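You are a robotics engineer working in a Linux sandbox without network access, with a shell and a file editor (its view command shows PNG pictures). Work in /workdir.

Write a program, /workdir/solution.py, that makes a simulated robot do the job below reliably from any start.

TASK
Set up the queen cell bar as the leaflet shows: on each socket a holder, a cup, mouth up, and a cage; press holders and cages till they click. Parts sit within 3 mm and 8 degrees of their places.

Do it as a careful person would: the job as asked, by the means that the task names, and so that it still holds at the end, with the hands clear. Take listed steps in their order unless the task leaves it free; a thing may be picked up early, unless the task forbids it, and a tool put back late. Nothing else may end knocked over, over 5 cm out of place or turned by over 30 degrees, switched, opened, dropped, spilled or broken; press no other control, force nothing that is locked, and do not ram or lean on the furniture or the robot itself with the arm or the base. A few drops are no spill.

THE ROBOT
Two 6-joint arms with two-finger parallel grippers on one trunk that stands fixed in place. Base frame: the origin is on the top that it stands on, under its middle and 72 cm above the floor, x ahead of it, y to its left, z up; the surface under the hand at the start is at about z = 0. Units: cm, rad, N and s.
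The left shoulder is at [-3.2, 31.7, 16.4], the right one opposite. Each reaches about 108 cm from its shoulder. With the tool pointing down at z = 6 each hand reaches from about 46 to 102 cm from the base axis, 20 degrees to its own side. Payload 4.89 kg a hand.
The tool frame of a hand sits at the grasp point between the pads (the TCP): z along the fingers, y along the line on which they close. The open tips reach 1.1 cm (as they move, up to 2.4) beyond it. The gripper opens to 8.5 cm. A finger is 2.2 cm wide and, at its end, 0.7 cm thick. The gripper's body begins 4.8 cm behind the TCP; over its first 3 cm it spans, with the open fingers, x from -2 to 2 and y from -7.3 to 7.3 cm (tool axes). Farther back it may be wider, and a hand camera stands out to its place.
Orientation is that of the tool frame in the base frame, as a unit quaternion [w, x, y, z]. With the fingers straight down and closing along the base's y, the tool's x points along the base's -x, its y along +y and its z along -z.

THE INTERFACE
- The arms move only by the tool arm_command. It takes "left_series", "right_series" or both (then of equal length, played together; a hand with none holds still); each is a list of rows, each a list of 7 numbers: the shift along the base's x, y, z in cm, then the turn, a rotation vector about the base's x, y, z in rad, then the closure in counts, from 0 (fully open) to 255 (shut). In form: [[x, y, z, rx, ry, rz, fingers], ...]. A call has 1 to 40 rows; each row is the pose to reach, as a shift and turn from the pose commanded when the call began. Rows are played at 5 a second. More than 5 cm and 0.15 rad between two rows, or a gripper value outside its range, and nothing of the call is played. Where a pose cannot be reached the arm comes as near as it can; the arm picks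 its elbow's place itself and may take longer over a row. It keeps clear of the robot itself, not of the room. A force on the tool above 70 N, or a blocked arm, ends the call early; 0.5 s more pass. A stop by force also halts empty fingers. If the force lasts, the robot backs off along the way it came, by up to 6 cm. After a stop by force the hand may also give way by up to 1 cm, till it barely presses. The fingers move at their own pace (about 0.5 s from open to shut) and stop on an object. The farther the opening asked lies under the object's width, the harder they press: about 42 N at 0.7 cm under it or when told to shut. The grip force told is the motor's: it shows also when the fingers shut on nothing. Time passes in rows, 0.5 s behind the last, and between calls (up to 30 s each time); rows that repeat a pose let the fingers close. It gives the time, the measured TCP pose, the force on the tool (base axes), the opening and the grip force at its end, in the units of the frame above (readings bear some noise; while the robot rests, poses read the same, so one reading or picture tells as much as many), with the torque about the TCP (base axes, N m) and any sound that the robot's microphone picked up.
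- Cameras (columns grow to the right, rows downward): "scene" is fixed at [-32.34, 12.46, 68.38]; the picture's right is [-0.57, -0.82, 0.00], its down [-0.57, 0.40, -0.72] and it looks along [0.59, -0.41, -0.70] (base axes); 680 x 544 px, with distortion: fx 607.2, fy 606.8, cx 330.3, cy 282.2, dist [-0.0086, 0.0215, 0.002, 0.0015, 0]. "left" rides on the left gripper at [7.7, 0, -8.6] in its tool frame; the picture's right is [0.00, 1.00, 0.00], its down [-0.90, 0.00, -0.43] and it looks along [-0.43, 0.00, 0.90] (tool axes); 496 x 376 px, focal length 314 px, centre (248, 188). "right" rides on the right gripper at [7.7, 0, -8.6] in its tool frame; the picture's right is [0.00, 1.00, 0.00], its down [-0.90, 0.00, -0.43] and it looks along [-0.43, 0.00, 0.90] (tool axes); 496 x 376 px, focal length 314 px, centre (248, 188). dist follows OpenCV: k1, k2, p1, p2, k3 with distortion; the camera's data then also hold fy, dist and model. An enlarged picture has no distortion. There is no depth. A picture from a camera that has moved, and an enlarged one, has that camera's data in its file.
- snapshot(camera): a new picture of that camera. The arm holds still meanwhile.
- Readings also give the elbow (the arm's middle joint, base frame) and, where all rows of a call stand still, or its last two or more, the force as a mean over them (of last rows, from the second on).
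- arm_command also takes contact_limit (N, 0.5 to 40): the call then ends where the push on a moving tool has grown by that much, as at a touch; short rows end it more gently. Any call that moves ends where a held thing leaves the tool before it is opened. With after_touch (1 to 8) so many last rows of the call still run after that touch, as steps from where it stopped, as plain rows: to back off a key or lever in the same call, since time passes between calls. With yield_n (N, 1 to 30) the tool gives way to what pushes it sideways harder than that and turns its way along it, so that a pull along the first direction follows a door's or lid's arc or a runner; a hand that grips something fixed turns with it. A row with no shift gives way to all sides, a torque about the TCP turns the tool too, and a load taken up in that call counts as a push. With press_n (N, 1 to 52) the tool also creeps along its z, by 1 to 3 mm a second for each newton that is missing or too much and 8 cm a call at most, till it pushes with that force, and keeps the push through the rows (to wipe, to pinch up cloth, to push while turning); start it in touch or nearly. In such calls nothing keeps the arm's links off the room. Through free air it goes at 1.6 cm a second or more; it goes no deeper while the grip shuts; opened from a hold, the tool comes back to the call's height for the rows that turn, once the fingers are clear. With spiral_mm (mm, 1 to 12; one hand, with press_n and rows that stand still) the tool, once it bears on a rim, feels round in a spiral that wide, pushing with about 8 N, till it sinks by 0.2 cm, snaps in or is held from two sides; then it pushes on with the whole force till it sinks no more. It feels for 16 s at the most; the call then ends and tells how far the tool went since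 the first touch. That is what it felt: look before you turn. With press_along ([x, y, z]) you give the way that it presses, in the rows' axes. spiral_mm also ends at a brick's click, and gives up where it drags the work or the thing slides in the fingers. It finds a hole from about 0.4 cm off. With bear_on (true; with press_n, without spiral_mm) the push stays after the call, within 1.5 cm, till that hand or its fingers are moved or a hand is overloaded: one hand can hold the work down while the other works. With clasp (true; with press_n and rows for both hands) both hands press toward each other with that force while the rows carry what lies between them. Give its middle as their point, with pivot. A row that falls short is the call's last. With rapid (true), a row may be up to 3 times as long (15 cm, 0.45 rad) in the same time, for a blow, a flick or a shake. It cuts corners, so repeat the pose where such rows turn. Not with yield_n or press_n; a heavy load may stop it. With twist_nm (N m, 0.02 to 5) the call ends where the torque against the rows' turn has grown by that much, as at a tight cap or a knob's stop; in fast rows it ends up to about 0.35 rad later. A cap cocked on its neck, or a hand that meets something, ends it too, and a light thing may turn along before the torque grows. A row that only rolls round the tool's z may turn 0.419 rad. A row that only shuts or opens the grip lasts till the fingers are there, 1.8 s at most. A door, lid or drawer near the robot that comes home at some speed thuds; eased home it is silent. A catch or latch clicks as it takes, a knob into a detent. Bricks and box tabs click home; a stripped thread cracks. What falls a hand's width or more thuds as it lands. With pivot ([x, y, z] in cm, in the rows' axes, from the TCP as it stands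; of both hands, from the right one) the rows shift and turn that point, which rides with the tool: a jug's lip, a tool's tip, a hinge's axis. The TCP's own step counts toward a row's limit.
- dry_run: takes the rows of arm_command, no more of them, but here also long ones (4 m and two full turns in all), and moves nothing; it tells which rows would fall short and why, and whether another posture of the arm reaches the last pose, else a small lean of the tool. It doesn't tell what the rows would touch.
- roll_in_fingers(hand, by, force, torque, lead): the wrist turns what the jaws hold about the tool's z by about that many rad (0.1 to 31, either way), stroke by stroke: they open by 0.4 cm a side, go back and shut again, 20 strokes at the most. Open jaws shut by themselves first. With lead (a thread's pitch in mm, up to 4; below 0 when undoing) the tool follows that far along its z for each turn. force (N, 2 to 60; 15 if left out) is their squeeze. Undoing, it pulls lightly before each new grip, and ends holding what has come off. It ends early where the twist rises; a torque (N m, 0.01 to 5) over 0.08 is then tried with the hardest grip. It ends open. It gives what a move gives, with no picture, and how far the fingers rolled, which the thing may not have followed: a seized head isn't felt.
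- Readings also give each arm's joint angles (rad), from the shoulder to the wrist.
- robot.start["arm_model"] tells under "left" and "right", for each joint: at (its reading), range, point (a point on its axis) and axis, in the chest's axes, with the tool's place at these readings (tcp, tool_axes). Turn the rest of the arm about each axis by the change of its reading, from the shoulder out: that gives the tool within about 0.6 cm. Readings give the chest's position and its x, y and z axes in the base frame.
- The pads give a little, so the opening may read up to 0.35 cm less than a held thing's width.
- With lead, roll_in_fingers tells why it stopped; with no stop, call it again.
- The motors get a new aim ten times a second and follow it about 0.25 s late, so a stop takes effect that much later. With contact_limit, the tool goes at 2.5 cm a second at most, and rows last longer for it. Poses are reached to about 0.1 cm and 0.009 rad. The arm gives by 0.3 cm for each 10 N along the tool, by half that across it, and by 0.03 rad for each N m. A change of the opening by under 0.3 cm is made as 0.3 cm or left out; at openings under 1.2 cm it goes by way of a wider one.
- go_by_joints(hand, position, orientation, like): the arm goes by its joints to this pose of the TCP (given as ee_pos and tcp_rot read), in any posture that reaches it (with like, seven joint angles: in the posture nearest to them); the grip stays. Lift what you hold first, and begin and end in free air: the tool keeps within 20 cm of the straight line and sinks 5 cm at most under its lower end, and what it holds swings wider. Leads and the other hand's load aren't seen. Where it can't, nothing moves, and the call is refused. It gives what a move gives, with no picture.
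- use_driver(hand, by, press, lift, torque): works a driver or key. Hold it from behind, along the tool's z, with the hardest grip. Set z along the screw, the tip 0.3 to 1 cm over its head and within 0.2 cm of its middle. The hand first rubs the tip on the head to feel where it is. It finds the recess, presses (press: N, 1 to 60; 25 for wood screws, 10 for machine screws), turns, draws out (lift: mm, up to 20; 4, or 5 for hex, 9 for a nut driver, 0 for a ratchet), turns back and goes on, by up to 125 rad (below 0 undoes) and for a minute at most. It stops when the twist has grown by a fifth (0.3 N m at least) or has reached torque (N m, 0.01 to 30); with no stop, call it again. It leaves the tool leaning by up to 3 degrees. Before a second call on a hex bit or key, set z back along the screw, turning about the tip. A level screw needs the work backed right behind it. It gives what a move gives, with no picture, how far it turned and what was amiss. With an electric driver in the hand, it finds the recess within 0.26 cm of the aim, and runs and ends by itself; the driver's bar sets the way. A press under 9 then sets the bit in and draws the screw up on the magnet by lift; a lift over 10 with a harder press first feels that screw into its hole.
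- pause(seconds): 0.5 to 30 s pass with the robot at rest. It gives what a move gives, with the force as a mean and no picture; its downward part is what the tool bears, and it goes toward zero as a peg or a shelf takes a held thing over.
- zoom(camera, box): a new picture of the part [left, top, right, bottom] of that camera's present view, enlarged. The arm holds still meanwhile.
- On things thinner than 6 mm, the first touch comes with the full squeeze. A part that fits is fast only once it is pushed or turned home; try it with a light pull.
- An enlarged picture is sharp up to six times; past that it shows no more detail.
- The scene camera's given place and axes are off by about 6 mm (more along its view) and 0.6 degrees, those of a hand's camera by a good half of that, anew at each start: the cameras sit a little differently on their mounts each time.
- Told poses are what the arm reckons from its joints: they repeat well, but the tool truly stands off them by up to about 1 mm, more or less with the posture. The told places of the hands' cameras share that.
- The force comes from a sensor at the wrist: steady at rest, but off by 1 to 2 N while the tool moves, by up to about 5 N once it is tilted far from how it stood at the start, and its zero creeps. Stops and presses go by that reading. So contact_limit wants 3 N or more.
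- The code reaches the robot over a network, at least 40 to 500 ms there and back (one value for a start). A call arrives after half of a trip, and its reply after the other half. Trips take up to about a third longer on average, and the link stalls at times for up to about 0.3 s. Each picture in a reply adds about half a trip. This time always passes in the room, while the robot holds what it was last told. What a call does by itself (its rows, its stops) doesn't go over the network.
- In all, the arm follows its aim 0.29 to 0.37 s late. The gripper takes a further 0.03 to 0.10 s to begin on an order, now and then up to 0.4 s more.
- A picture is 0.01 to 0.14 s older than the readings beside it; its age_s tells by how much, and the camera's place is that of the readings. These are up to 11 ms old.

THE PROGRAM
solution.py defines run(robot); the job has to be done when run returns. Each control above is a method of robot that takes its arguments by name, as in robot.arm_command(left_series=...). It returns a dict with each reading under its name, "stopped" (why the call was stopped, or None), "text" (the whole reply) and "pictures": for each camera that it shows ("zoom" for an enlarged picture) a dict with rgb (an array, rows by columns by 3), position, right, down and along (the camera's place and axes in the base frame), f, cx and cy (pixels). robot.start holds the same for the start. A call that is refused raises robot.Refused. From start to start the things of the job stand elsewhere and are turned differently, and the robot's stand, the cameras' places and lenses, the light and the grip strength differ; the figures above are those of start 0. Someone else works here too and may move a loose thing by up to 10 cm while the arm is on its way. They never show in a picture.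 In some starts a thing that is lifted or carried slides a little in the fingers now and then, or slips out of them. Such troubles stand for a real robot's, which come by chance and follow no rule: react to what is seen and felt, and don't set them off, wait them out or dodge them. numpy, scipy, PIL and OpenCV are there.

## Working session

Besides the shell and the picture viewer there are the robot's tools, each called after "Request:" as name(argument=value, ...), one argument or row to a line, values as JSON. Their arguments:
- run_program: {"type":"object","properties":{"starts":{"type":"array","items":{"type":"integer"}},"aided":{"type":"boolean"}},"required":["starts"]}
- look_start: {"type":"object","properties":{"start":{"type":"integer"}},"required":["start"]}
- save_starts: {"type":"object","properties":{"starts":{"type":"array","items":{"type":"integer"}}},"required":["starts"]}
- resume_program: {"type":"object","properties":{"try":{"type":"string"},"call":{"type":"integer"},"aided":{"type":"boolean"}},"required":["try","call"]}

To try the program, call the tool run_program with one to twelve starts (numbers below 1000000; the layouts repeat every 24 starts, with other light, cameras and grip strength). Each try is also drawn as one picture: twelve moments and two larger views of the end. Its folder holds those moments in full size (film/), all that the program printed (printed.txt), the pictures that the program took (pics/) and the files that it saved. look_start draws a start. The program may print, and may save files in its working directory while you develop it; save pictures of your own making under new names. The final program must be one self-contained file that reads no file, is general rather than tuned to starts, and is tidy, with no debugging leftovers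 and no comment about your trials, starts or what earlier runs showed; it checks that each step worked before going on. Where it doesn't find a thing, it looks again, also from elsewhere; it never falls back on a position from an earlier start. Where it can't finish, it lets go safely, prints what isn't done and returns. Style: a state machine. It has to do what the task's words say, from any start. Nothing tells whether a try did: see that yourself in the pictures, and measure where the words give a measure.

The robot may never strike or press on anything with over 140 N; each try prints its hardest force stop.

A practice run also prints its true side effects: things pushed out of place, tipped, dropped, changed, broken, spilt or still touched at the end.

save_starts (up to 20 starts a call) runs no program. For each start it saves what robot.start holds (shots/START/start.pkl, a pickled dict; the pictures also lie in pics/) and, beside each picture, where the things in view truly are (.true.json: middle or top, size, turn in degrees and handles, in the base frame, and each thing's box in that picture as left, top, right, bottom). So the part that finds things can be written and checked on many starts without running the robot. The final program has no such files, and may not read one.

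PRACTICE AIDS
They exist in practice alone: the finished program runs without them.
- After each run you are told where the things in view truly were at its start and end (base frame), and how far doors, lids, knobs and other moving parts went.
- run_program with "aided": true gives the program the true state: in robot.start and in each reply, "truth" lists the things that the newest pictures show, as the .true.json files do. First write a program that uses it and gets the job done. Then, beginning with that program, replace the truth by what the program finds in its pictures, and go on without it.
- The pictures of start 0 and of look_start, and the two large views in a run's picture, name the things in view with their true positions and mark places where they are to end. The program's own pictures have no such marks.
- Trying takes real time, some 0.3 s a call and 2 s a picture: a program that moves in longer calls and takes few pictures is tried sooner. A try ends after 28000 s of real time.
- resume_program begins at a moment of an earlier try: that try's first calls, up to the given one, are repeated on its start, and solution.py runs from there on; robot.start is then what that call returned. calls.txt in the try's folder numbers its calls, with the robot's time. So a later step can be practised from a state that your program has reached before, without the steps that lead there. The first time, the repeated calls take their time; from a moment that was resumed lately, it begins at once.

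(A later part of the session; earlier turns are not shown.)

```bash
cd /workdir && cat src/30_vision.py
```

```text
# -------------------------------------------------------------------- pictures

class Picture:
    """A hand camera's picture; pose is the camera's (x right, y down, z along)."""

    def __init__(self, data, pose, screens=(), bench_colour=0.0):
        self.rgb = cv2.GaussianBlur(data["rgb"].astype(np.float32), (0, 0), 0.7)
        self.focal, self.centre = data["f"], np.array([data["cx"], data["cy"]]) - 0.5
        self.size = np.array(self.rgb.shape[1::-1])
        self.pose, self.eye = pose, pose[:3, 3]
        self.screens = np.reshape(screens, (-1, 4))  # balls that hide what is behind them
        self.bench_colour = bench_colour
        red, green, blue = np.moveaxis(np.log(self.rgb + 10), -1, 0)
        self.colour = np.float32(np.stack([red - green, green - blue, green], -1) - bench_colour)

    def pixels(self, points):
        seen = local(self.pose, points)
        return self.centre + self.focal * seen[..., :2] / np.maximum(seen[..., 2:], 0.1)

    def scale(self, point):
        """Pixels to a cm at this point."""
        return self.focal / max(local(self.pose, point)[2], 1.0)

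    def at_height(self, pixels, height):
        rays = (pixels - self.centre) / self.focal @ self.pose[:3, :2].T + self.pose[:3, 2]
        return self.eye + rays * (height - self.eye[2]) / np.minimum(rays[..., 2:], -0.05)

    def shows(self, points, margin=0.05):
        pixels = self.pixels(points)
        free = to_capsule(self.screens[:, :3], self.eye, points, self.screens[:, 3]) > margin
        return ((pixels > 3) & (pixels < self.size - 4)).all(-1) & free.all(-1)

    def read(self, image, points):
        return sample(image, self.pixels(points))

    def cover(self, *bodies):
        """The pixels that convex bodies with these corners cover."""
        mask = np.zeros(self.rgb.shape[:2], np.uint8)
        for corners in bodies:
            if (local(self.pose, corners)[:, 2] > 1.0).any():
                pixels = np.clip(self.pixels(corners), -2e4, 2e4)
                cv2.fillConvexPoly(mask, cv2.convexHull(np.round(pixels).astype(np.int32)), 1)
        return mask > 0

    def balance(self, bench):
        """Takes the colour of these pixels for the bench's, if there are enough of them."""
        offset = np.median(self.colour[bench], 0) if bench.mean() > 0.05 else 0.0
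        self.colour -= offset
        self.bench_colour = self.bench_colour + offset
        return self.bench_colour

    def pale(self):
        redness, _, brightness = np.moveaxis(self.colour, -1, 0)
        return (redness < -0.05) & (brightness > 0.0)

    def coloured_like(self, kind):
        """The pixels that have the colour of this kind of part."""
        redness, yellowness, brightness = np.moveaxis(self.colour, -1, 0)
        if kind is CAGE:
            return (yellowness + 0.5 * brightness > 0.4) & (redness < 0.1)
        if kind is CUP:
            return (redness + 0.1 * brightness > 0.1) & (yellowness > 0.1)
        green, step = self.rgb[..., 1], int(0.4 * self.focal / self.eye[2]) + 1
        around = cv2.resize(cv2.medianBlur(np.uint8(green[::step, ::step]), 17), green.shape[::-1])
        return (redness < -0.05) & (redness > -0.35) & (yellowness < 0.05) & (green > 1.1 * around)

    def relief(self, part):
        """The image in which a part's outline stands out; a cage's holes are filled in."""
        if part.kind is not CAGE:
            return self.rgb
        size = 2 * int(0.3 * self.scale(part.centre)) + 3
        yellow = np.clip(self.rgb @ np.float32([-0.6, 2.0, -1.6]), 0, None)
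        disc = cv2.getStructuringElement(cv2.MORPH_ELLIPSE, (size, size))
        return cv2.morphologyEx(yellow, cv2.MORPH_CLOSE, disc)[..., None]


def sample(image, pixels):
    places = np.float32(pixels).reshape(len(np.atleast_2d(pixels)), -1, 2)
    values = cv2.remap(np.float32(image), places, None, cv2.INTER_LINEAR, borderMode=cv2.BORDER_REPLICATE)
    return values.reshape(pixels.shape[:-1] + image.shape[2:])


# ------------------------------------------------------------ fitting outlines

def dashes(points):
    """A line through points, as pairs of points."""
    return np.stack([points[:-1], points[1:]], 1)


def straight(start, end, count):
    return dashes(np.linspace(start, end, count + 1))


def projected(picture, outline):
    """Middles and normals of an outline's dashes in a picture."""
    ends = picture.pixels(outline)
    return ends.mean(1), unit((ends[:, 1] - ends[:, 0])[:, ::-1] * (1, -1))


def best_shift(image, middles, normals, reach, blur):
    """The shift, of at most reach pixels, that lays most dashes on edges, and their share."""
    step = max(blur / 1.2, 1.0)
    offsets = step * np.arange(-int(reach / step) - 1, int(reach / step) + 2)
    shifts = grid(offsets, offsets)
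    smooth = cv2.GaussianBlur(image, (0, 0), blur).reshape(image.shape)
    ahead, behind = (sample(smooth, (middles + side * blur * normals)[:, None] + shifts) for side in (1, -1))
    contrast = norm(ahead - behind)
    scores = (contrast / (contrast + 15.0)).mean(0) * (1 - 0.08 * (norm(shifts) / offsets[-1]) ** 2)
    return shifts[scores.argmax()], scores.max()


def nearest_edges(image, middles, normals, reach):
    """How far along its normal each dash is from an edge, and that edge's contrast."""
    offsets = np.arange(-reach - 1.5, reach + 1.6, 0.5)
    sideways = np.multiply.outer(normals[:, ::-1] * (1, -1), [-1.5, 0.0, 1.5]).swapaxes(1, 2)
    pixels = (middles[:, None] + sideways)[:, :, None] + offsets[:, None] * normals[:, None, None]
    profile = sample(image, pixels).mean(1)
    slope, offsets = norm(profile[:, 2:] - profile[:, :-2]), offsets[2:-2]
    before, here, after = slope[:, :-2], slope[:, 1:-1], slope[:, 2:]
    merit = np.sqrt(here) * ((here >= before) & (here > after)) * np.exp(-(offsets / reach) ** 2)
    best = np.arange(len(middles)), merit.argmax(1)
    between = (after - before)[best] / np.maximum(2 * here - before - after, 1e-6)[best]
    return offsets[best[1]] + 0.25 * np.clip(between, -1, 1), here[best] * (merit[best] > 0)


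def fit_pose(views, outline, guess, spread, slack):
    """Moves a pose until its outline lies on the edges in the views (picture, image).

    outline(pose, picture) gives the dashes in the pose's own frame, spread how far each of
    its three shifts and turns may be off, slack how far to search. Gives the pose and the
    share of the outline that was found.
    """
    spread, values, found = np.array(spread), np.zeros(6), 0.0

    def pose_at(values):
        return guess @ small_pose(values * spread)

    def misses(values):
        pose = pose_at(values)
        return np.concatenate([dot(picture.pixels(place(pose, points)) - aims, normals)
                               for picture, points, aims, normals in matches] + [0.5 * values] * 6)

    for reach in (None, 7.0, 5.0, 3.0, 3.0, 2.0):
        pose, matches, shown = pose_at(values), [], 0
        for picture, image in views:
            lines = outline(pose, picture)
            lines = lines[picture.shows(place(pose, lines.mean(1)))]
            if len(lines) < 12:
                continue
            points, scale = lines.mean(1), picture.scale(place(pose, lines.mean((0, 1))))
            middles, normals = projected(picture, place(pose, lines))
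            shown += len(lines)
            if reach is None:
                shift, _ = best_shift(image, middles, normals, slack * scale, 1.2 + 0.02 * scale)
                matches += [(picture, points, middles + shift, way) for way in np.eye(2)]
            else:
                offsets, contrast = nearest_edges(image, middles, normals, reach)
                aims, sharp = middles + offsets[:, None] * normals, contrast > 2.5
                matches.append((picture, points[sharp], aims[sharp], normals[sharp]))
        if not shown:
            return guess, 0.0
        result = least_squares(misses, values, loss="cauchy", f_scale=(reach or 200.0) / 3, max_nfev=12)
        values, found = result.x, (abs(result.fun[:-36]) < 1.3).sum() / shown
    return pose_at(values), found


def pad_outline(_pose, _picture):
    """Edges of the fully opened fingers' pads, in the tool frame."""
    lines = np.vstack([
        straight((1.1, 4.935, -2.4), (1.1, 4.935, 0.6), 10), straight((1.1, 4.425, -2.4), (1.1, 4.425, 0.6), 10),
        straight((-1.1, 4.275, -2.1), (-1.1, 4.275, 0.5), 10), straight((-0.6, 4.275, 1.14), (0.6, 4.275, 1.14), 8),
        straight((1.1, 4.5, -2.615), (1.1, 4.87, -2.615), 6), straight((0.98, 4.38, 0.96), (0.98, 4.82, 0.96), 6)])
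    return np.vstack([lines, lines * (1, -1, 1)])


def bar_outline(pose, picture):
    """Edges of the pale wood that shows between the sockets' plates."""
    eye, lines = local(pose, picture.eye), []
    for side in (-1, 1):
        for x in np.add(SOCKETS, side * PLATE_HALF_LENGTH):
            z = BAR_TOP if (eye[0] - x) * side > 0 else PLATE_TOP
            lines.append(straight((x, -1.1, z), (x, 1.1, z), 6))
        for x in np.add(SOCKETS[1:], SOCKETS[:-1]) / 2:
            lines.append(straight((x - 1.2, 0, BAR_TOP), (x + 1.2, 0, BAR_TOP), 7) + (0, side * BAR_HALF_WIDTH, 0))
    return np.vstack(lines)


def leaflet_face(across, up):
    """Points of the leaflet's sloping face, in its frame."""
    across, up = grid(across, up).T
    return np.column_stack([across, up * np.cos(LEAFLET_SLOPE), up * np.sin(LEAFLET_SLOPE)])


def leaflet_outline(_pose, _picture):
    corners = leaflet_face([-LEAFLET_HALF_WIDTH, LEAFLET_HALF_WIDTH], [0.0, 22.0])
    return np.vstack([straight(corners[a], corners[b], 16) for a, b in ((0, 1), (0, 2), (2, 3))])


def tube_outline(part, eye):
    """What the eye sees of a part's rims and flanks."""
    kind, sight = part.kind, eye - part.centre
    height = sight @ part.axis + kind.length / 2
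    flank = np.arccos(min(kind.radius / max(norm(np.cross(sight, part.axis)), 1e-6), 1.0))
    lines = []
    for end, facing in ((0.0, height < 0), (kind.length, height > kind.length)):
        first, last = (flank, 2 * np.pi + (-flank if kind is CAGE else flank)) if facing else (-flank, flank)
        angles = np.linspace(first, last, int(5 * (last - first)) + 1)
        edge = (kind.bevel, kind.radius) if unit(sight) @ part.axis > 0.7 else (0.0, kind.radius - kind.bevel)
        lines.append(dashes(part.ring(*((end, kind.radius) if end else edge), angles, sight)))
        if facing and end and part.known and kind is not CAGE:
            lines.append(dashes(part.ring(end - 0.1 * (kind is HOLDER), kind.bore, angles, sight)))
    count = int(10 * norm(np.cross(unit(sight), part.axis)))
    for angle in (-flank, flank):
        for low, high in ((0.1, 1.0), (5.6, 6.4)) if kind is CAGE else ((0.1, kind.length - 0.1),):
            lines.append(straight(*part.ring(np.array([low, high]), kind.radius - 0.015, angle, sight), count))
    return np.vstack(lines)


def fit_part(picture, part, axes, spread, slack):
    """The part as the picture shows it, moved along and about these axes, and the share found."""
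    guess = make_pose(axes, part.centre)
    own = part.moved(np.linalg.inv(guess))
    pose, found = fit_pose([(picture, picture.relief(part))],
                           lambda pose, _: tube_outline(own, local(pose, picture.eye)), guess, spread, slack)
    return own.moved(pose), found


# -------------------------------------------------------------- finding things

def best_fit(fits):
    return max(fits, key=lambda fit: fit[1], default=(None, 0.0))


def find_pads(pictures, tool):
    """Where the tool seems to be in pictures of its open fingers, and the share found."""
    views = [(picture, picture.rgb) for picture in pictures]
    sight = unit(tool[:3, 3] - pictures[0].eye)
    spread = (0.5, 0.5, 0.5, 0.008, 0.008, 0.008)
    pose, _ = best_fit(fit_pose(views, pad_outline, shifted(tool, depth * sight), spread, 1.1)
                       for depth in np.linspace(-0.9, 0.9, 7))
    return fit_pose(views, pad_outline, make_pose(tool[:3, :3], pose[:3, 3]), spread, 0.05)


def find_bar(picture):
    """The pose at which the bar's pattern of pale and dark patches fits best, and how well."""
    pitch, middle = 0.4, picture.at_height(picture.centre, BAR_TOP)
    across, along = np.meshgrid(pitch * np.arange(-7, 8), pitch * np.arange(-42, 43))
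    wood = (abs(across) < BAR_HALF_WIDTH) & (abs(along) < 15.0)
    pattern = np.float32(wood & (abs(along[..., None] - SOCKETS).min(-1) > PLATE_HALF_LENGTH))
    steps = pitch * np.arange(-150, 151)
    plane = grid(steps, steps, [BAR_TOP]).reshape(len(steps), -1, 3)
    best = None, 0.0
    for yaw in np.radians(np.arange(-180, 0, 3)):
        points = place(flat_pose(*middle[:2], yaw), plane)
        match = cv2.matchTemplate(picture.read(picture.rgb[..., 1], points), pattern, cv2.TM_CCOEFF_NORMED)
        points = points[42:-42, 7:-7]
        for end in (-12.0, 12.0):
            pixels = picture.pixels(points + end * level(yaw))
            match[((pixels < 0) | (pixels > picture.size)).any(-1)] = 0
        if match.max() > best[1]:
            best = flat_pose(*points.reshape(-1, 3)[match.argmax(), :2], yaw), match.max()
    return best


def find_leaflet(pictures, bar):
    """The leaflet's pose, from its pale face and the bench around it, or None."""
    width = LEAFLET_HALF_WIDTH
    inside = leaflet_face(np.linspace(1.2 - width, width - 1.2, 9), [1.2, 8.0, 16.0])
    outside = np.vstack([grid(np.linspace(-width, width, 12), [-1.5], [0]),
                         leaflet_face([-width - 1.5, width + 1.5], [0.0, 2.0, 4.0, 6.0])])
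    poses = np.array([bar @ flat_pose(*values) for values in grid(
        np.arange(-36, 37, 1.5), np.arange(8, 42, 1.5), np.radians(np.arange(-40, 41, 4)))])
    points = np.vstack([inside, outside]) @ poses[:, :3, :3].swapaxes(1, 2) + poses[:, None, :3, 3]
    scores = 0.0
    for picture in pictures:
        votes = np.where(picture.pale(), 1.0, -1.0) * (picture.colour[..., 2] > -1.0)
        scores += picture.read(np.pad(votes[1:-1, 1:-1], 1), points) @ np.r_[[1] * len(inside), [-1] * len(outside)]
    pose, found = fit_pose([(picture, picture.rgb) for picture in pictures], leaflet_outline,
                           poses[scores.argmax()], (2, 2, 0, 0, 0, 0.1), 1.0)
    return pose if found > 0.4 else None


def find_skeps(pictures, bar):
    """Columns (foot, radius, height) around the large straw-coloured things on the bench."""
    along, across = np.arange(-70, 71, 1.5), np.arange(-40, WALL_BEHIND_BAR, 1.5)
    points = place(bar, grid(along, across, [8.0])).reshape(len(along), -1, 3)
    votes = 0
    for picture in pictures:
        size = int(7.0 * picture.focal / picture.eye[2]) | 1
        redness, yellowness, brightness = np.moveaxis(cv2.blur(picture.colour, (5, 5)), -1, 0)
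        straw = np.uint8((yellowness + 0.7 * np.minimum(brightness, 0) > 0.2) & (redness < 0.2))
        straw = cv2.morphologyEx(straw, cv2.MORPH_OPEN, cv2.getStructuringElement(cv2.MORPH_ELLIPSE, (size, size)),
                                 borderType=cv2.BORDER_CONSTANT, borderValue=0)
        votes += picture.shows(points) * np.where(picture.read(straw, points) > 0.5, 1.0, -0.9)
    count, labels = cv2.connectedComponents(np.uint8(votes > 0))
    circles = [cv2.minEnclosingCircle(np.float32(points[labels == label][:, :2])) for label in range(1, count)]
    return [(np.array(foot), 0.85 * radius, 1.5 * radius) for foot, radius in circles if radius > 5.5]


def resting(kind, spot, axis):
    """A part that stands or lies on the spot."""
    return Part(kind, spot + UP * (kind.length / 2 if abs(axis[2]) > 0.7 else kind.radius), axis)


def colour_share(picture, part):
    """How much of the place where the part should show has its colour."""
    inside = picture.cover(part.hull())
    return picture.coloured_like(part.kind)[inside].sum() / max(inside.sum(), 1)


def fit_resting(picture, part, slack):
    """Measures a part that rests on something; the share found is zero if its colour is wrong."""
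    guesses = [replace(part, axis=swing(part.axis, np.cross(UP, part.axis), turn))
               for turn in ((0.0, -0.06, 0.06) if part.lying else (0.0,))]
    part, found = best_fit(fit_part(picture, guess, np.eye(3), (1, 1, 0, 0, 0, 0.3 * part.lying), slack)
                           for guess in guesses)
    return part, found * (colour_share(picture, part) > (0.5 if part.kind is CAGE else 0.12))


def fit_held(picture, part, jaws, slack):
    """Measures a part between jaws that close along this line; it may have slid or swung in them."""
    axes = np.column_stack([np.cross(jaws, part.axis), jaws, part.axis])
    across = unit(np.cross(jaws, picture.eye - part.centre))
    fits = [fit_part(picture, replace(part, centre=part.centre + slide * across), axes,
                     (0.4, 0.05, 0.4, 0, 0, 0), 0.12) for slide in np.arange(-slack, slack + 0.1, 0.2)]
    slid = max(fits, key=lambda fit: fit[1] - 0.15 * norm(fit[0].centre - part.centre))
    swung = fit_part(picture, slid[0], axes, (0.4, 0.05, 0.4, 0, 0.05, 0), 0.12)
    return swung if swung[1] > slid[1] + 0.2 else slid


def find_part(picture, kind, point, floors):
    """The part that shows in the direction of the point, standing or lying at one of these heights."""
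    image, scale = picture.relief(Part(kind, point, UP)), picture.scale(point)
    guesses = []
    for floor in floors:
        for axis in [UP, *level(np.radians(np.arange(0, 180, 12)))]:
            height = resting(kind, floor * UP, axis).centre[2]
            guess = Part(kind, picture.at_height(picture.pixels(point), height), axis)
            shift, score = best_shift(image, *projected(picture, tube_outline(guess, picture.eye)),
                                      0.45 * kind.length * scale, 1.0 + 0.02 * kind.length * scale)
            guess.centre = picture.at_height(picture.pixels(point) + shift, height)
            guesses.append((score + 0.3 * (not guess.lying and not floor), guess))
    guesses.sort(key=lambda guess: -guess[0])
    fits = [fit_resting(picture, guess, 0.1) for _, guess in guesses[:3 + len(floors)]]
    return best_fit((part, found - 0.05 * (part.lying != (kind is CAGE))) for part, found in fits)


def likely_pixels(picture, room, kind, also_on_bar):
    """The pixels that may show a loose part of this kind."""
    mask, bar = picture.coloured_like(kind), picture.cover(*room.bar_corners(0.3))
    if kind is CAGE or not bar.any():
        return mask
    pegs = picture.cover(*(room.seated(index, HOLDER).hull(0.9) for index in range(len(SOCKETS))))
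    glow = picture.colour[..., 1:].sum(-1)
    brighter = np.uint8(mask & ~pegs & (glow > np.median(glow[bar]) + 0.35) & also_on_bar)
    return mask & ~bar | (cv2.morphologyEx(brighter, cv2.MORPH_OPEN, np.ones((3, 3))) > 0)


def largest_patch(picture, mask, kind):
    """The middle and the pixels of the largest patch that may be such a part, or None."""
    scale = picture.focal / picture.eye[2]
    size = int(0.6 * scale) | 1
    closed = cv2.morphologyEx(np.uint8(mask), cv2.MORPH_CLOSE, np.ones((size, size), np.uint8))
    _, labels, stats, middles = cv2.connectedComponentsWithStats(closed)
    for label in 1 + np.argsort(-stats[1:, cv2.CC_STAT_AREA]):
        point = picture.at_height(middles[label], 1.4)
        area = stats[label, cv2.CC_STAT_AREA] / picture.scale(point) ** 2 / (2 * kind.radius * kind.length)
        if 0.15 < area < 5.0:
            return point, labels == label
    return None


def open_bench(picture, room):
    """The pixels in which nothing large hides the bench."""
    width, height = picture.size // 4
    points = picture.at_height(4 * grid(range(height), range(width))[:, ::-1] + 1.5, 1.4)
    free = picture.shows(points, 0.3) & room.on_bench(points) & (unit(picture.eye - points)[:, 2] > 0.6)
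    free[free] = room.in_sight(picture.eye, points[free])
    return cv2.resize(np.uint8(free).reshape(height, width), picture.size, interpolation=cv2.INTER_NEAREST) > 0


def with_ends_told(picture, part):
    """The part with its axis toward its top, if the picture shows whether one end is flat or hollow."""
    kind = part.kind
    turned = replace(part, axis=part.axis * np.sign((picture.eye - part.centre) @ part.axis))
    radii, angles = grid(np.linspace(0.2 * kind.bore, kind.bore + 0.06 * (kind is not CAGE), 8),
                         np.radians(np.arange(0, 360, 10))).T
    face = turned.ring(kind.length, radii[:, None], angles)
    if unit(picture.eye - turned.along(kind.length)) @ turned.axis < 0.4 or not picture.shows(face).all():
        return part
    shades = picture.read(np.log(picture.rgb[..., 0] + 10), face)
    slopes = np.column_stack([radii * np.cos(angles), radii * np.sin(angles), np.ones_like(radii)])
    roughness = np.std(shades - slopes @ np.linalg.lstsq(slopes, shades, rcond=None)[0])
    if 0.032 < roughness < 0.048:
        return part
    top = (roughness > 0.04) != (kind is CAGE) or kind is HOLDER
    return replace(turned, axis=turned.axis if top else -turned.axis, known=True)
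```

```bash
cd /workdir && cat src/40_hand.py; cat dbg.py
```

```text
# ------------------------------------------------------------------- the hands

ROW_SHIFT, ROW_TURN, CALL_ROWS, CALL_TURN = 4.5, 0.135, 38, 2.7
COUNTS_PER_CM = 29.94


class Interrupted(Exception):
    """A move through free air has ended early or has fallen short."""


def camera_pose(data):
    axes = np.column_stack([data["right"], data["down"], data["along"]])
    return make_pose(Rotation.from_matrix(axes).as_matrix(), data["position"])


class Hand:
    """One arm with its gripper, force sensor and camera."""

    def __init__(self, robot, name):
        self.robot, self.name, self.arm = robot, name, Arm(name, robot.start)
        self.opening = FULL_OPENING  # what the fingers were last told
        self.held = None             # the part between them, in the tool frame
        self.seen_held = None        # ... and where the camera last saw it
        self.clicked = False
        self.read(robot.start)
        self.lens = robot.start["pictures"][name]
        self.told_mount = np.linalg.inv(self.pose) @ camera_pose(self.lens)
        self.mount = self.told_mount
        self.bench_colour = np.zeros(3)

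    def read(self, reply):
        turn = Rotation.from_quat(np.roll(reply[self.name + "_tcp_rot"], -1))
        self.pose = make_pose(turn.as_matrix(), reply[self.name + "_ee_pos"])
        self.force = np.array(reply[self.name + "_ft_force"])
        self.width, self.squeeze = reply[self.name + "_width"], reply[self.name + "_grasp_force"]
        self.clicked |= "snap" in str(reply.get("heard"))
        joints = self.arm.solve(self.pose)
        told = np.delete(reply[self.name + "_joint angles"], 2)
        self.arm.joints = joints if abs(joints - told).max() < 0.2 else told

    def holding(self):
        return (self.held is not None and self.squeeze > 5.0
                and -0.4 < self.width - self.held.span() < 0.25)

    def height_of_held(self):
        return place(self.pose, self.held.along(0.0))[2]

    def play(self, moves, opening=None, **options):
        """Plays shifts and turns from the commanded pose, then sets the opening; tells of a stop."""
        openings = [self.opening] * len(moves) + [self.opening if opening is None else opening]
        counts = np.clip(np.round((FULL_OPENING - np.array(openings)) * COUNTS_PER_CM), 0, 255)
        rows = [[*map(float, move), int(count)] for move, count in zip([*moves, moves[-1]], counts)]
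        reply = self.robot.arm_command(**{self.name + "_series": rows}, **options)
        self.read(reply)
        if not reply["stopped"]:
            self.opening = openings[-1]
        return reply["stopped"]

    def set_opening(self, opening):
        self.play([np.zeros(6)], opening)

    def nudge(self, shift):
        """Shifts the commanded pose, whatever the tool bears on."""
        return self.play([np.r_[shift, 0, 0, 0]])

    def glide(self, pose, step=2.0, opening=None, **options):
        """Goes straight to a pose that is near."""
        move = difference(pose, self.pose)
        count = min(int(max(norm(move[:3]) / step, norm(move[3:]) / ROW_TURN)) + 1, CALL_ROWS)
        return self.play(np.linspace(0, move, count + 1)[1:], opening, **options)

    def follow(self, way, opening=None):
        """Goes through free air along joint angles, easing in and out."""
        poses = self.arm.forward(way)
        turns = Rotation.from_matrix(poses[1:, :3, :3] @ poses[:-1, :3, :3].swapaxes(1, 2))
        efforts = np.maximum(norm(np.diff(poses[:, :3, 3], axis=0)) / ROW_SHIFT,
                             turns.magnitude() / ROW_TURN)
        count = int(efforts.sum()) + 3
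        pace = np.minimum(3, np.minimum(np.arange(1, count + 1), np.arange(count, 0, -1)))
        marks = np.cumsum(pace) / pace.sum() * efforts.sum()
        poses = self.arm.forward(np.column_stack(
            [np.interp(marks, np.r_[0, np.cumsum(efforts)], joint) for joint in way.T]))
        origin = self.pose
        while len(poses):
            moves = difference(poses[:CALL_ROWS], origin)
            moves = moves[np.maximum.accumulate(norm(moves[:, 3:])) < CALL_TURN]
            stopped = self.play(moves, opening if len(moves) == len(poses) else None)
            misses = norm(difference(poses[:len(moves)], self.pose) * (1, 1, 1, 10, 10, 10))
            if stopped or misses[-1] > 0.8:
                self.arm.shun(poses[min(misses.argmin() + 1, len(moves) - 1)])
                raise Interrupted(stopped or "the arm fell short")
            origin, poses = poses[len(moves) - 1], poses[len(moves):]

    def shoot(self, points=None, screened=True):
        """A new picture, enlarged around the points if any are given."""
        if points is None:
            data = self.robot.snapshot(camera=self.name)["pictures"][self.name]
        else:
            whole = Picture(self.lens, self.pose @ self.mount)
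            pixels = whole.pixels(np.reshape(points, (-1, 3)))
            half = whole.size * np.clip((np.ptp(pixels, axis=0) / whole.size).max(), 1 / 6, 0.98) / 2
            middle = np.clip((pixels.min(0) + pixels.max(0)) / 2, half, whole.size - half)
            box = [float(value) for value in (*(middle - half), *(middle + half))]
            data = self.robot.zoom(camera=self.name, box=box)["pictures"]["zoom"]
        self.pose = camera_pose(data) @ np.linalg.inv(self.told_mount)
        balls = hand_balls(self.width)
        balls = balls[balls[:, 2] > -7.0] if screened else balls[:0]
        screens = np.column_stack([place(self.pose, balls[:, :3]), balls[:, 3]])
        return Picture(data, self.pose @ self.mount, screens, self.bench_colour)

    def see_held(self, guess, slack):
        """Where the camera sees the held part, in the tool frame; None if it doesn't."""
        picture = self.shoot(guess.moved(self.pose).hull(0.8), False)
        part, found = fit_held(picture, guess.moved(self.pose), self.pose[:3, 1], slack)
        return part.moved(np.linalg.inv(self.pose)) if found > 0.4 else None

    def track_held(self):
        """Follows the held part if it has slid since it was last seen; tells whether it is seen."""
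        before, now = self.seen_held, self.see_held(self.seen_held, 0.8)
        if now is None:
            return False
        slide, sight = now.centre - before.centre, unit(before.centre - self.mount[:3, 3])
        if (norm(np.cross(slide, sight)) > 0.1 or norm(slide) > 0.1 + 0.2 * now.kind.radius
                or norm(now.axis - before.axis) > 0.02):
            self.held, self.seen_held = replace(now, centre=self.held.centre + slide), now
        return True

    def calibrate(self):
        """Finds how the camera truly sits, from its view of the open fingers."""
        pictures = [self.shoot(place(self.pose, grid((-1.3, 1.3), (3.7 * side, 5.5 * side), (-3.2, 2.0))), False)
                    for side in (-1, 1)]
        seeming, found = find_pads(pictures, self.pose)
        if found > 0.85:
            self.mount = np.linalg.inv(seeming) @ self.pose @ self.mount
        return found > 0.85


# ---- development hooks
import pickle,time,traceback,builtins
from copy import deepcopy
np.set_printoptions(precision=2,suppress=True,linewidth=200)
_out=open('out.txt','w');_clock=[0,0,0];_fits=[];_pics={};_state=['']
def say(*a): builtins.print(*a,file=_out,flush=True)
print=say
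def _pid(p):
    if not hasattr(p,'n'): return -1
    _pics[p.n]=(p.data,p.pose,p.screens,p.bench_colour);return p.n
_oi=Picture.__init__
def _init(s,data,*a,**k): _oi(s,data,*a,**k);s.data=data
Picture.__init__=_init
_os=Hand.shoot
def _shoot(s,*a,**k):
    p=_os(s,*a,**k);_clock[1]+=1;p.n=_clock[1];_pid(p);return p
Hand.shoot=_shoot
_or=Hand.read
def _read(s,r):
    _or(s,r);_clock[0]=r['clock']
    s.extra={k[:14]:(str(v).split('): ')[-1].split('; the comm')[0][:110] if 'as much as' not in str(v) else 'touch') for k,v in r.items() if not k.startswith(('left_','right_','chest','stopped in','arm_model','stops so')) and k not in('text','truth','pictures','clock') and 'allow a turn' not in k and v is not None}
Hand.read=_read
_op=Hand.play
def _play(s,moves,opening=None,**k):
    p0=s.pose;r=_op(s,moves,opening,**k);_clock[1]+=1
    say(f'    #{_clock[1]} {s.name[0]} n{len(moves)} at{s.pose[:3,3]} err{(difference(s.pose,p0)-moves[-1])[:3]} F{s.force} w{s.width}/{s.squeeze:.0f}',f'low{place(s.pose,s.held.along(0.))}' if s.held else '',s.extra or '')

    return r
Hand.play=_play
def _wrap(name,show):
    f=globals()[name]
    def g(p,*a,**k):
        _clock[2]+=1;a0=deepcopy(a);r=f(p,*a,**k);_clock[2]-=1
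        if not _clock[2]:
            fz=lambda x:('part',x.kind.name,x.centre,x.axis,x.known) if isinstance(x,Part) else ('kind',x.name) if isinstance(x,Kind) else x
            _fits.append((name,_state[0],_pid(p),[fz(x) for x in a0],[fz(x) for x in (r if isinstance(r,tuple) else (r,))]));say(f'    p{p.n} {name}',show(a0,r))
        return r
    globals()[name]=g
_sp=lambda a,r:f'{r[0].kind.name} {r[0].centre} {r[0].axis} found {r[1]:.2f}'+(f' d{r[0].centre-a[0].centre} {np.degrees(norm(np.cross(r[0].axis,a[0].axis))):.1f}deg' if isinstance(a[0],Part) else '')
for _n in('fit_part','fit_resting','find_part','fit_held'): _wrap(_n,_sp)
_wrap('with_ends_told',lambda a,r:f'{r.axis} {r.known}')
_mb=Job.measure_bar
def _mbar(s,p,sl):
    b=s.room.bar;r=_mb(s,p,sl);_fits.append(('bar',_state[0],_pid(p),[b,sl],[s.room.bar]));say(f'    p{p.n} bar {r} {s.room.bar[:2,3]} {np.degrees(bearing(s.room.bar[:3,0])):.2f}');return r
Job.measure_bar=_mbar
def _ws(n):
    f=getattr(Job,n)
    def g(s):
        _state[0]=n;gr=s.grip
        say(f'{n.upper()} t={_clock[0]:.0f} #{_clock[1]} {s.room.mounted} loose {len(s.room.loose)}',f'{gr.arm.name} {gr.part.kind.name}{gr.part.centre} {gr.part.axis} tilt {np.degrees(lean_of(gr.pose[2,:3])):.0f} cost {gr.cost:.1f} sock {gr.socket} fails {gr.part.failures}' if n=='approach' else '')
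        r=f(s)
        if n=='find_leaflet': say('  leaflet',None if s.room.leaflet is None else s.room.leaflet[:2,3],s.room.bulky)
        return r
    setattr(Job,n,g)
for _s in State:
    if _s is not State.DONE: _ws(_s.name.lower())
_run=run
_truth={};_TN={'holder':'cup holder','cup':'cell cup','cage':'cell cage'};CAP=750
def _true(kind,c):
    T=[t for t in _truth.get('last',[]) if t['name']==_TN[kind.name]]
    return min(T,key=lambda t:norm(t['centre']-c)) if T else None
def _tell(tag,part):
    t=_true(part.kind,part.centre)
    if t: say(f'  TRUE {tag} {part.kind.name} d{t["centre"]-part.centre} tilt {t["tilt"]} yaw {t["yaw"]}')
    return t
_mh=Hand.see_held
def _mheld(s,g,sl):
    r=_mh(s,g,sl);g=s.held.moved(s.pose);n='ref' if _state[0]=='pick' else 'held';t=_tell(n,g);_fits.append((n,_state[0],_clock[1],[('part',g.kind.name,g.centre,g.axis,True),s.pose,t],[]));return r
Hand.see_held=_mheld
_ms=Job.measure_seated
def _mseat(s,i,k):
    r=_ms(s,i,k);t=_tell(f'seated{i}',s.room.seated(i,k));_fits.append(('seat',_state[0],_clock[1],[t],[]));return r
Job.measure_seated=_mseat
class _Stop(BaseException): pass
class _Robot:
    def __init__(s,r): s.r=r;s.start=r.start;s.Refused=r.Refused
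    def __getattr__(s,n):
        def f(**k):
            if _clock[1]>CAP: raise _Stop()
            r=getattr(s.r,n)(**k)
            _truth['text']=r.get('text')
            if 'truth' in r: _truth['last']=r['truth']
            return r
        return f
def run(robot):
    t0=time.time();robot=_Robot(robot)
    try: _run(robot)
    except _Stop: say('CAPPED')
    except Exception: say('CRASH',traceback.format_exc())
    say('real',round(time.time()-t0),'cpu',round(time.process_time()))
    pickle.dump((_pics,_fits),open('dbg.pkl','wb'))
```

```bash
cd /workdir && head -c 29000 src/50_job.py
```

```text
# --------------------------------------------------------------------- the job

WELL_SEEN = 0.65    # share of its outline that has to be found of a new part
STILL_THERE = 0.55  # ... and of one that is where it is expected
MOST_ROUNDS = 110   # of choosing a part or recovering
TIP_PUSH = 58.0     # hardest push with the finger tips


class State(Enum):
    GET_READY = auto()
    FIND_BAR = auto()
    FIND_LEAFLET = auto()
    SEARCH = auto()
    CHOOSE = auto()
    INSPECT = auto()
    APPROACH = auto()
    PICK = auto()
    ALIGN = auto()
    INSERT = auto()
    RELEASE = auto()
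    VERIFY = auto()
    PUSH_HOME = auto()
    REVIEW = auto()
    PUT_DOWN = auto()
    RECOVER = auto()
    LET_GO = auto()
    FINISH = auto()
    DONE = auto()


class Job:
    """The state machine: each state is the method of its name, which returns the next state."""

    def __init__(self, robot):
        self.robot = robot
        self.hands = [Hand(robot, "left"), Hand(robot, "right")]
        self.room = Room([hand.arm for hand in self.hands])
        self.hand = self.hands[0]  # the one at work
        self.grip = None           # of the part in work
        self.overviews = []
        self.lost = []             # parts that were not where they had been seen
        self.search_from = None
        self.sweeps = 0            # searches in a row that left a part unfound
        self.rounds = 0
        self.attempts = 0          # of the present step with the part in work
        self.reviewed = 0          # steps of the leaflet that have been looked over
        self.unloaded = 0.0        # the force reading in free air

    def run(self):
        state = State.GET_READY
        while state is not State.DONE:
            try:
                state = getattr(self, state.name.lower())()
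            except (Interrupted, self.robot.Refused) as trouble:
                print(f"{state.name} was interrupted: {trouble}")
                state = State.RECOVER
        for index, count in enumerate(self.room.mounted):
            lacking = ", ".join(kind.name for kind in STEPS[count:])
            print(f"Socket {index + 1}:", f"not done: {lacking}" if lacking else "complete")

    # Moving

    def move(self, hand, joints, opening=None):
        way = None if np.isnan(joints).any() else self.room.route(hand.arm, joints, hand.width, hand.held)
        if way is None:
            hand.arm.shun(hand.arm.forward(joints))
            raise Interrupted("there is no clear way")
        hand.follow(way, opening)

    def rest(self, hand):
        posture = rest_posture(self.room, hand.arm)
        if travel(hand.arm, posture) > 0.2:
            self.move(hand, posture, FULL_OPENING)

    def use(self, arm):
        """Gives the work to this arm; the other one makes way."""
        for hand in self.hands:
            if hand.arm is arm:
                self.hand = hand
            else:
                self.rest(hand)

    def look_at(self, target, distance, directions=(UP,), tolerance=0.6):
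        """Brings a hand's camera to a view of the target; tells whether that has worked."""
        views = [(*with_other_at_rest(self.room, hand.arm, viewing_posture, hand.mount, target,
                                      distance, directions, tolerance), hand) for hand in self.hands]
        cost, joints, hand = min(views, key=lambda view: view[0] + (view[2] is not self.hand))
        if not np.isfinite(cost):
            return False
        try:
            self.use(hand.arm)
            self.move(hand, joints, FULL_OPENING)
        except Interrupted as trouble:
            print(f"A view was given up: {trouble}")
            return False
        return True

    def over_socket(self, height):
        """The tool pose that holds the part on the socket's axis, its lower end at this height."""
        held = self.hand.held
        axes = tool_axes(bearing(self.grip.target[:3, 0]), lean_of(held.axis))
        return holding_poses(held, axes, self.room.socket(self.grip.socket, height))

    def push(self, limit, lowest):
        """Pushes down in small steps, giving way sideways, till it clicks; then eases off."""
        hand, clicked = self.hand, self.hand.clicked
        for _ in range(24):
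            load = hand.force - self.unloaded
            if hand.clicked != clicked or load[2] > limit or hand.pose[2, 3] < lowest:
                break
            step = np.clip((limit - load[2]) / 45, 0.12, 0.3 if hand.held else 0.5)
            hand.nudge(np.r_[0.008 * load[:2], -step])
        for _ in range(4):
            load = hand.force - self.unloaded
            if load[2] < 5.0:
                break
            hand.nudge(load[2] / 33 * UP)

    # Measuring

    def measure_bar(self, picture, slack):
        """Corrects the bar's pose by this picture; tells whether the bar was seen."""
        picture.screens = np.vstack([picture.screens, *map(part_balls, self.room.mounted_parts())])
        pose, found = fit_pose([(picture, picture.rgb)], bar_outline, self.room.bar,
                               (slack, slack, 0, 0, 0, 0.02 * slack), slack)
        if found > 0.5:
            self.room.bar = pose
        return found > 0.5

    def measure_socket(self):
        """Measures the bar from over the socket, or from farther back if the fingers hide it."""
        hand, room = self.hand, self.room
        for back in (0.0, 2.5, 5.0):
            pose = self.over_socket(hand.held.kind.entry + OVER_SOCKET + 0.5 * back)
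            joints = hand.arm.solve(shifted(pose, -back * level(bearing(pose[:3, 0]))))
            if not back or room.clearance(hand.arm, joints, hand.width, hand.held) > 0:
                self.move(hand, joints)
                picture = hand.shoot(room.around_socket(self.grip.socket))
                picture.screens = np.vstack([picture.screens, part_balls(hand.held.moved(hand.pose))])
                if self.measure_bar(picture, 0.5):
                    return True
        return False

    def measure_seated(self, index, kind):
        """The part of this kind on a socket, from the present view; None if it isn't seen."""
        part = self.room.seated(index, kind)
        picture = self.hand.shoot(np.vstack([part.hull(0.8), self.room.around_socket(index)]))
        seen, found = fit_part(picture, part, np.eye(3), (0.02, 0.02, 0.6, 0.02, 0.02, 0), 0.7)
        placed = norm((seen.centre - part.centre)[:2]) < 0.45 and seen.axis[2] > np.cos(0.35)
        return seen if found > STILL_THERE and placed and colour_share(picture, seen) > 0.2 else None

    def look_for_seated(self, index, kind):
        """The same, but before it gives None it also looks from two other places."""
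        room = self.room
        beside_bar = [unit(UP + side * room.bar[:3, 1]) for side in (0.8, -0.8)]
        seen = self.measure_seated(index, kind)
        for distance in (28.0, 21.0):
            if seen is None and self.look_at(room.socket(index, kind.entry), distance, beside_bar, 0.35):
                self.measure_bar(self.hand.shoot(room.around_socket(index)), 0.5)
                seen = self.measure_seated(index, kind)
                if seen is None:
                    self.hand.arm.shun(self.hand.pose)
        return seen

    def take_stock(self):
        """Brings the list of loose parts up to date; gives the picture and its view of the bench."""
        room, hand = self.room, self.hand
        picture = hand.shoot()
        bench = open_bench(picture, room)
        hand.bench_colour = picture.balance(bench & ~picture.cover(*room.bar_corners(0.3)))
        room.loose = [part for part in room.loose if not picture.read(bench, part.hull()).all()
                      or colour_share(picture, part) > (0.5 if part.kind is CAGE else 0.08)]
        for kind in STEPS:
            astray = room.missing(kind) > 0 and any(part.kind is kind for part in self.lost)
            mask = likely_pixels(picture, room, kind, astray) & bench
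            for _ in range(7):
                known = room.mounted_parts() + [part for part in room.loose if part.kind is kind]
                patch = largest_patch(picture, mask & ~picture.cover(*(p.hull(0.6) for p in known)), kind)
                if patch is None:
                    break
                part = self.examine(picture, kind, patch[0])
                if part is not None and picture.read(bench, part.hull()).mean() > 0.7:
                    room.loose = [other for other in room.loose if not overlap(other, part)] + [part]
                else:
                    mask &= ~patch[1]
        return picture, bench

    def examine(self, picture, kind, point):
        """The part of this kind that an enlarged picture shows around a point, or None."""
        corners = (0.7 * kind.length + 0.8) * grid((-1, 1), (-1, 1)) @ picture.pose[:3, :2].T
        close = self.hand.shoot(point + corners)
        part, found = find_part(close, kind, point, self.room.floors(point))
        if found < WELL_SEEN:
            return None
        part.failures = max((old.failures for old in self.lost if overlap(old, part)), default=0)
        return with_ends_told(close, part) if part.lying and kind is CAGE else part

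    # Setbacks

    def fail(self, weight=1.0):
        self.grip.part.failures += weight

    def lose(self, near):
        """Gives up what was known of the part in work, so that it is looked for."""
        self.fail()
        self.lost.append(self.grip.part)
        self.room.loose = [part for part in self.room.loose if part is not self.grip.part]
        self.hand.held, self.grip, self.search_from = None, None, near
        return State.SEARCH

    # The states

    def get_ready(self):
        """Raises the hands and finds how their cameras sit."""
        for hand in self.hands:
            for roll in (0.0, 0.7, -0.7):
                self.move(hand, rest_posture(self.room, hand.arm) + (0, 0, 0, 0, 0, roll), FULL_OPENING)
                if hand.calibrate():
                    break
            self.overviews.append((hand, hand.shoot()))
        return State.FIND_BAR

    def find_bar(self):
        finds = [(*find_bar(picture), picture) for _, picture in self.overviews]
        for spot in grid([25, 50], [0, -25, 25], [BAR_TOP]):
            if best_fit(finds)[1] < 0.7 and self.look_at(spot, 62.0):
                picture = self.hand.shoot()
                self.overviews.append((self.hand, picture))
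                finds.append((*find_bar(picture), picture))
        for self.room.bar, match, picture in sorted(finds, key=lambda find: -find[1]):
            if match > 0.6 and self.measure_bar(picture, 1.0):
                self.search_from = self.room.bar[:3, 3]
                return State.FIND_LEAFLET
        print("The bar was not found.")
        self.room.bar = None
        return State.FINISH

    def find_leaflet(self):
        """Finds the leaflet's stand and other large things, to keep clear of them."""
        room = self.room
        around_bar = place(room.bar, grid((-45, 45), (-20, 12), [0]))
        for spot in place(room.bar, grid([0, 25, -25], [10], [2])):
            if self.look_at(spot, 62.0):
                self.overviews.append((self.hand, self.hand.shoot()))
            for hand, picture in self.overviews:
                hand.bench_colour = picture.balance(picture.cover(around_bar))
            pictures = [picture for _, picture in self.overviews if picture.bench_colour.any()]
            room.leaflet, room.bulky = find_leaflet(pictures, room.bar), find_skeps(pictures, room.bar)
            if room.leaflet is not None:
                break
        return State.SEARCH

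    def search(self):
        """Looks the bench over, outward from search_from, till every part is accounted for."""
        room = self.room
        spots = grid(*(np.arange(low + 2, high, 3) for low, high in zip(*BENCH)), [1.4])
        order = np.argsort(norm((spots - local(room.bar, self.search_from)) * (1, 1.6, 0)))
        spots = place(room.bar, spots[order])
        spots = spots[room.to_furniture(spots) > 0]
        direction = unit(UP + 0.5 * level(2.4 * self.sweeps) * bool(self.sweeps))
        while len(spots) and any(room.missing(kind) > 0 for kind in STEPS):
            unseen = norm(spots - spots[0]) > 3.5
            if self.look_at(spots[0], 36.0 if self.sweeps else 48.0, [direction], 0.8):
                picture, bench = self.take_stock()
                unseen &= picture.read(cv2.erode(np.uint8(bench), np.ones((11, 11))), spots) < 0.5
            spots = spots[unseen]
        self.sweeps = self.sweeps + 1 if any(room.missing(kind) > 0 for kind in STEPS) else 0
        return State.CHOOSE

    def choose(self):
        """Picks the next part of the leaflet's first unfinished step, and a grip for it."""
        room, self.grip = self.room, None
        self.rounds += 1
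        if self.rounds > MOST_ROUNDS:
            return State.FINISH
        if min(room.mounted) > self.reviewed:
            return State.REVIEW
        for kind in STEPS:
            sockets = room.sockets_for(kind)
            if not sockets:
                continue
            parts = [part for part in room.loose if part.kind is kind and part.failures < MOST_FAILURES]
            unsure = [part for part in parts if part.lying and not part.known and part.looks < 3]
            if unsure:
                nearest = min(unsure, key=lambda part: norm(part.centre - self.hand.pose[:3, 3]))
                self.grip = Grip(self.hand.arm, nearest)
                return State.INSPECT
            self.grip = best_grip(room, self.hand.arm, parts, sockets)
            if self.grip is not None:
                return State.APPROACH
            for part in parts:
                part.failures = MOST_FAILURES
            if room.missing(kind) > 0 and self.sweeps < 3:
                return State.SEARCH
        return State.FINISH

    def inspect(self):
        """Looks into one end of a lying part."""
        part = self.grip.part
        part.looks += 1
        if self.look_at(part.centre, 25.0, [unit(UP + side * part.axis) for side in (1.2, -1.2)], 0.3):
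            picture = self.hand.shoot(part.hull(1.6))
            seen, found = fit_resting(picture, part, 0.7)
            seen = with_ends_told(picture, seen)
            if found < STILL_THERE or not seen.known:
                self.hand.arm.shun(self.hand.pose)
            if found < STILL_THERE:
                return self.lose(part.centre)
            part.centre, part.axis, part.known = seen.centre, seen.axis, seen.known
        return State.CHOOSE

    def approach(self):
        """Goes to just before the grip, and checks that the part and its neighbours haven't moved."""
        room, grip, part = self.room, self.grip, self.grip.part
        self.use(grip.arm)
        self.move(self.hand, grip.arm.solve(shifted(grip.pose, grip.approach)), grip.opening)
        self.take_stock()
        picture = self.hand.shoot(part.hull(1.6))
        seen, found = fit_resting(picture, part, 0.7)
        if part not in room.loose or found < STILL_THERE:
            grip.arm.shun(grip.pose)
            return self.lose(part.centre)
        turn = np.cross(part.axis, seen.axis)[2]
        grip.pose = flat_pose(*seen.centre[:2], turn) @ flat_pose(*-part.centre[:2], 0.0) @ grip.pose
        if norm(seen.centre - part.centre) > 0.8 or abs(turn) > 0.15:
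            seen.known = False
        seen = with_ends_told(picture, seen)
        as_planned = seen.axis @ part.axis > 0 and (seen.known or not seen.lying or grip.socket is None)
        part.centre, part.axis, part.known = seen.centre, seen.axis, seen.known
        gap = room.clearance(grip.arm, grip.arm.solve(grip.pose), grip.opening, skip=part)
        if as_planned and gap > -0.05:
            return State.PICK
        self.fail(0.5)
        return State.CHOOSE

    def pick(self):
        """Takes the part, checks that the fingers feel it and the camera sees it, and lifts it."""
        hand, grip, kind = self.hand, self.grip, self.grip.part.kind
        hand.glide(grip.pose, 0.5, contact_limit=6.0)
        if norm(hand.pose[:3, 3] - grip.pose[:3, 3]) < 0.35:
            held = grip.part.moved(np.linalg.inv(hand.pose))
            squared = (0, 1, 0) if held.span() == kind.length else (1, 0, 1)
            hand.held = replace(held, centre=held.centre * (1, 0, 1), axis=unit(held.axis * squared))
            hand.set_opening(held.span() - kind.squeeze)
        if not hand.holding():
            hand.arm.shun(grip.pose)
            hand.set_opening(grip.opening)
            hand.glide(shifted(grip.pose, grip.approach), 1.5)
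            return self.lose(grip.part.centre)
        self.room.loose.remove(grip.part)
        self.attempts, hand.clicked = 0, False
        if grip.socket is not None:
            hand.seen_held = hand.see_held(hand.held, 0.2) or hand.held
        hand.glide(shifted(grip.pose, grip.approach), 1.5)
        if not hand.holding():
            return State.RECOVER
        return State.PUT_DOWN if grip.socket is None else State.ALIGN

    def align(self):
        """Brings the part over the socket, and measures both till they are in line."""
        hand, index, kind = self.hand, self.grip.socket, self.grip.part.kind
        for _ in range(3 if self.measure_socket() else 0):
            hand.glide(self.over_socket(kind.entry + OVER_SOCKET))
            if not hand.holding():
                return State.RECOVER
            before, seen = hand.held, hand.track_held()
            begin, _ = pad_cover(hand.held, np.eye(4)[None])
            seated = hand.arm.solve(self.over_socket(kind.seat))
            if begin < 0.5 * kind.bare or self.room.clearance(hand.arm, seated, hand.width, skip=index) < -0.1:
                break
            if seen and hand.held is before:
                return State.INSERT
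        hand.arm.shun(hand.pose)
        self.fail()
        return State.PUT_DOWN

    def insert(self):
        """Lowers the part, feels for the way in if it meets a rim, and presses as the grip allows."""
        hand, kind = self.hand, self.grip.part.kind
        self.unloaded = hand.force
        hand.glide(self.over_socket(kind.seat), 0.2, contact_limit=4.0)
        if hand.holding() and kind.caught < hand.height_of_held() < kind.caught + 0.5:
            hand.play(np.zeros((2, 6)), press_n=6.0, spiral_mm=3.0, press_along=[0.0, 0.0, -1.0])
        if not hand.holding():
            return State.RECOVER
        if hand.height_of_held() > kind.caught:
            hand.glide(self.over_socket(kind.entry + OVER_SOCKET))
            self.attempts += 1
            self.fail(0.4)
            return State.ALIGN if self.attempts < 2 else State.PUT_DOWN
        if kind.press:
            self.push(kind.press, self.over_socket(kind.seat - 0.4)[2, 3])
        return State.RELEASE

    def release(self):
        hand, kind = self.hand, self.grip.part.kind
        hand.held, self.attempts = None, 0
        hand.set_opening(2 * kind.radius + 1.0)
        hand.glide(shifted(hand.pose, (HOVER + 1.0) * UP), 1.5)
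        return State.VERIFY

    def verify(self):
        """A part is mounted when it is seen straight on its seat and, if it should, has clicked."""
        room, index, kind = self.room, self.grip.socket, self.grip.part.kind
        clicked = any(hand.clicked and hand.arm is self.grip.arm for hand in self.hands)
        room.unfinished.add(index)
        seen = self.look_for_seated(index, kind)
        if seen is None:
            room.unfinished.remove(index)
            return self.lose(room.socket(index))
        home = seen.along(0.0)[2] < kind.seat + 0.25 and seen.axis[2] > np.cos(np.radians(5))
        if home and (clicked or not kind.press) or (home or clicked) and self.attempts >= 2:
            room.unfinished.remove(index)
            room.mounted[index] += 1
            return State.CHOOSE
        self.attempts += 1
        return State.PUSH_HOME if self.attempts <= 3 else State.CHOOSE

    def push_home(self):
        """Presses on the part's top with the finger tips."""
        self.use(self.grip.arm)
        hand, room, index, kind = self.hand, self.room, self.grip.socket, self.grip.part.kind
        opening = 0.7 * (kind is HOLDER)
        yaws = np.radians(np.arange(0, 360, 15))
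        poses = make_pose(tool_axes(yaws, 0 * yaws), room.socket(index, kind.seat + kind.length + PAD_TIP))
        joints = hand.arm.solve(poses)
        gaps = room.clearance(hand.arm, joints, opening, skip=index)
        home = poses[np.argmin(tightness(gaps) + travel(hand.arm, joints) + reluctance(hand.arm, joints))]
        self.move(hand, hand.arm.solve(shifted(home, 2.5 * UP)), opening)
        self.unloaded = hand.force
        hand.glide(home, 0.2, contact_limit=4.0)
        if kind.press:
            self.push(TIP_PUSH, home[2, 3] - 0.5)
        hand.glide(shifted(home, HOVER * UP), 1.5, 2 * kind.radius + 1.5)
        return State.VERIFY

    def review(self):
        """After each step of the leaflet: checks that its part is still on every socket."""
        room = self.room
        beside_bar = [unit(UP + side * room.bar[:3, 1]) for side in (0.8, -0.8)]
        self.look_at(place(room.bar, [0, 0, PEG_TOP]), 28.0, beside_bar, 0.35)
        for index, count in enumerate(room.mounted):
            if self.look_for_seated(index, STEPS[count - 1]) is None:
                room.mounted[index] -= 1
                self.search_from = room.socket(index)
        self.reviewed = min(room.mounted)
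        return State.SEARCH

    def put_down(self):
        """Brings the held part to an open place, to be taken anew."""
        hand, grip = self.hand, self.grip
        if grip.socket is not None or grip.target is None:
            pivoted = np.cross(hand.held.axis, grip.part.axis @ grip.pose[:3, :3])[1]
            tilt = lean_of(grip.pose[2, :3]) + pivoted
            places = resting_places(self.room, hand.arm, hand.held, tilt, hand.pose[:3, 3])
            grip.socket, grip.target, hand.held.known = None, next(places, grip.pose), False
        target, grip.target = grip.target, None
        self.move(hand, hand.arm.solve(shifted(target, HOVER * UP)))
        return State.LET_GO

    def let_go(self):
        """Lowers the held part straight down till it rests on something, and opens the fingers."""
        hand, kind = self.hand, self.grip.part.kind
        part = hand.held.moved(hand.pose)
        spot = part.centre * (1, 1, 0)
        hand.glide(resting_poses(hand.held, hand.pose[None, :3, :3], spot)[0], 0.35, contact_limit=4.0)
        axis = unit(part.axis * ((1, 1, 0) if part.lying else UP))
        self.room.loose.append(replace(resting(kind, spot, axis), known=part.known,
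                                       failures=self.grip.part.failures + 0.5))
        hand.set_opening(hand.held.span() + 1.5)
        hand.held, self.grip = None, None
        hand.glide(shifted(hand.pose, HOVER * UP), 1.5)
        return State.CHOOSE

    def recover(self):
        """After a stop or a failed grip: sets down what is still held, looks for what is not."""
        hand, room, grip = self.hand, self.room, self.grip
        self.rounds += 1
        if self.rounds > MOST_ROUNDS + 10:
            return State.DONE
        if room.bar is None:
            return State.GET_READY
        if grip is None:
            return State.CHOOSE
        self.fail()
        if grip.part in room.loose:
            return State.CHOOSE
        if hand.holding():
            self.attempts += 1
            return State.PUT_DOWN if self.attempts < 6 else State.LET_GO
        if grip.socket in room.unfinished:
            return State.VERIFY
        if grip.socket is not None and norm((hand.pose[:3, 3] - room.socket(grip.socket))[:2]) < 4.0:
            return State.RELEASE
        return self.lose(hand.pose[:3, 3])

    def finish(self):
        for hand in self.hands:
            self.rest(hand)
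        return State.DONE


def run(robot):
    Job(robot).run()
```

```bash
cd /workdir && tail -c +29001 src/50_job.py
```

```text
(no output)
```

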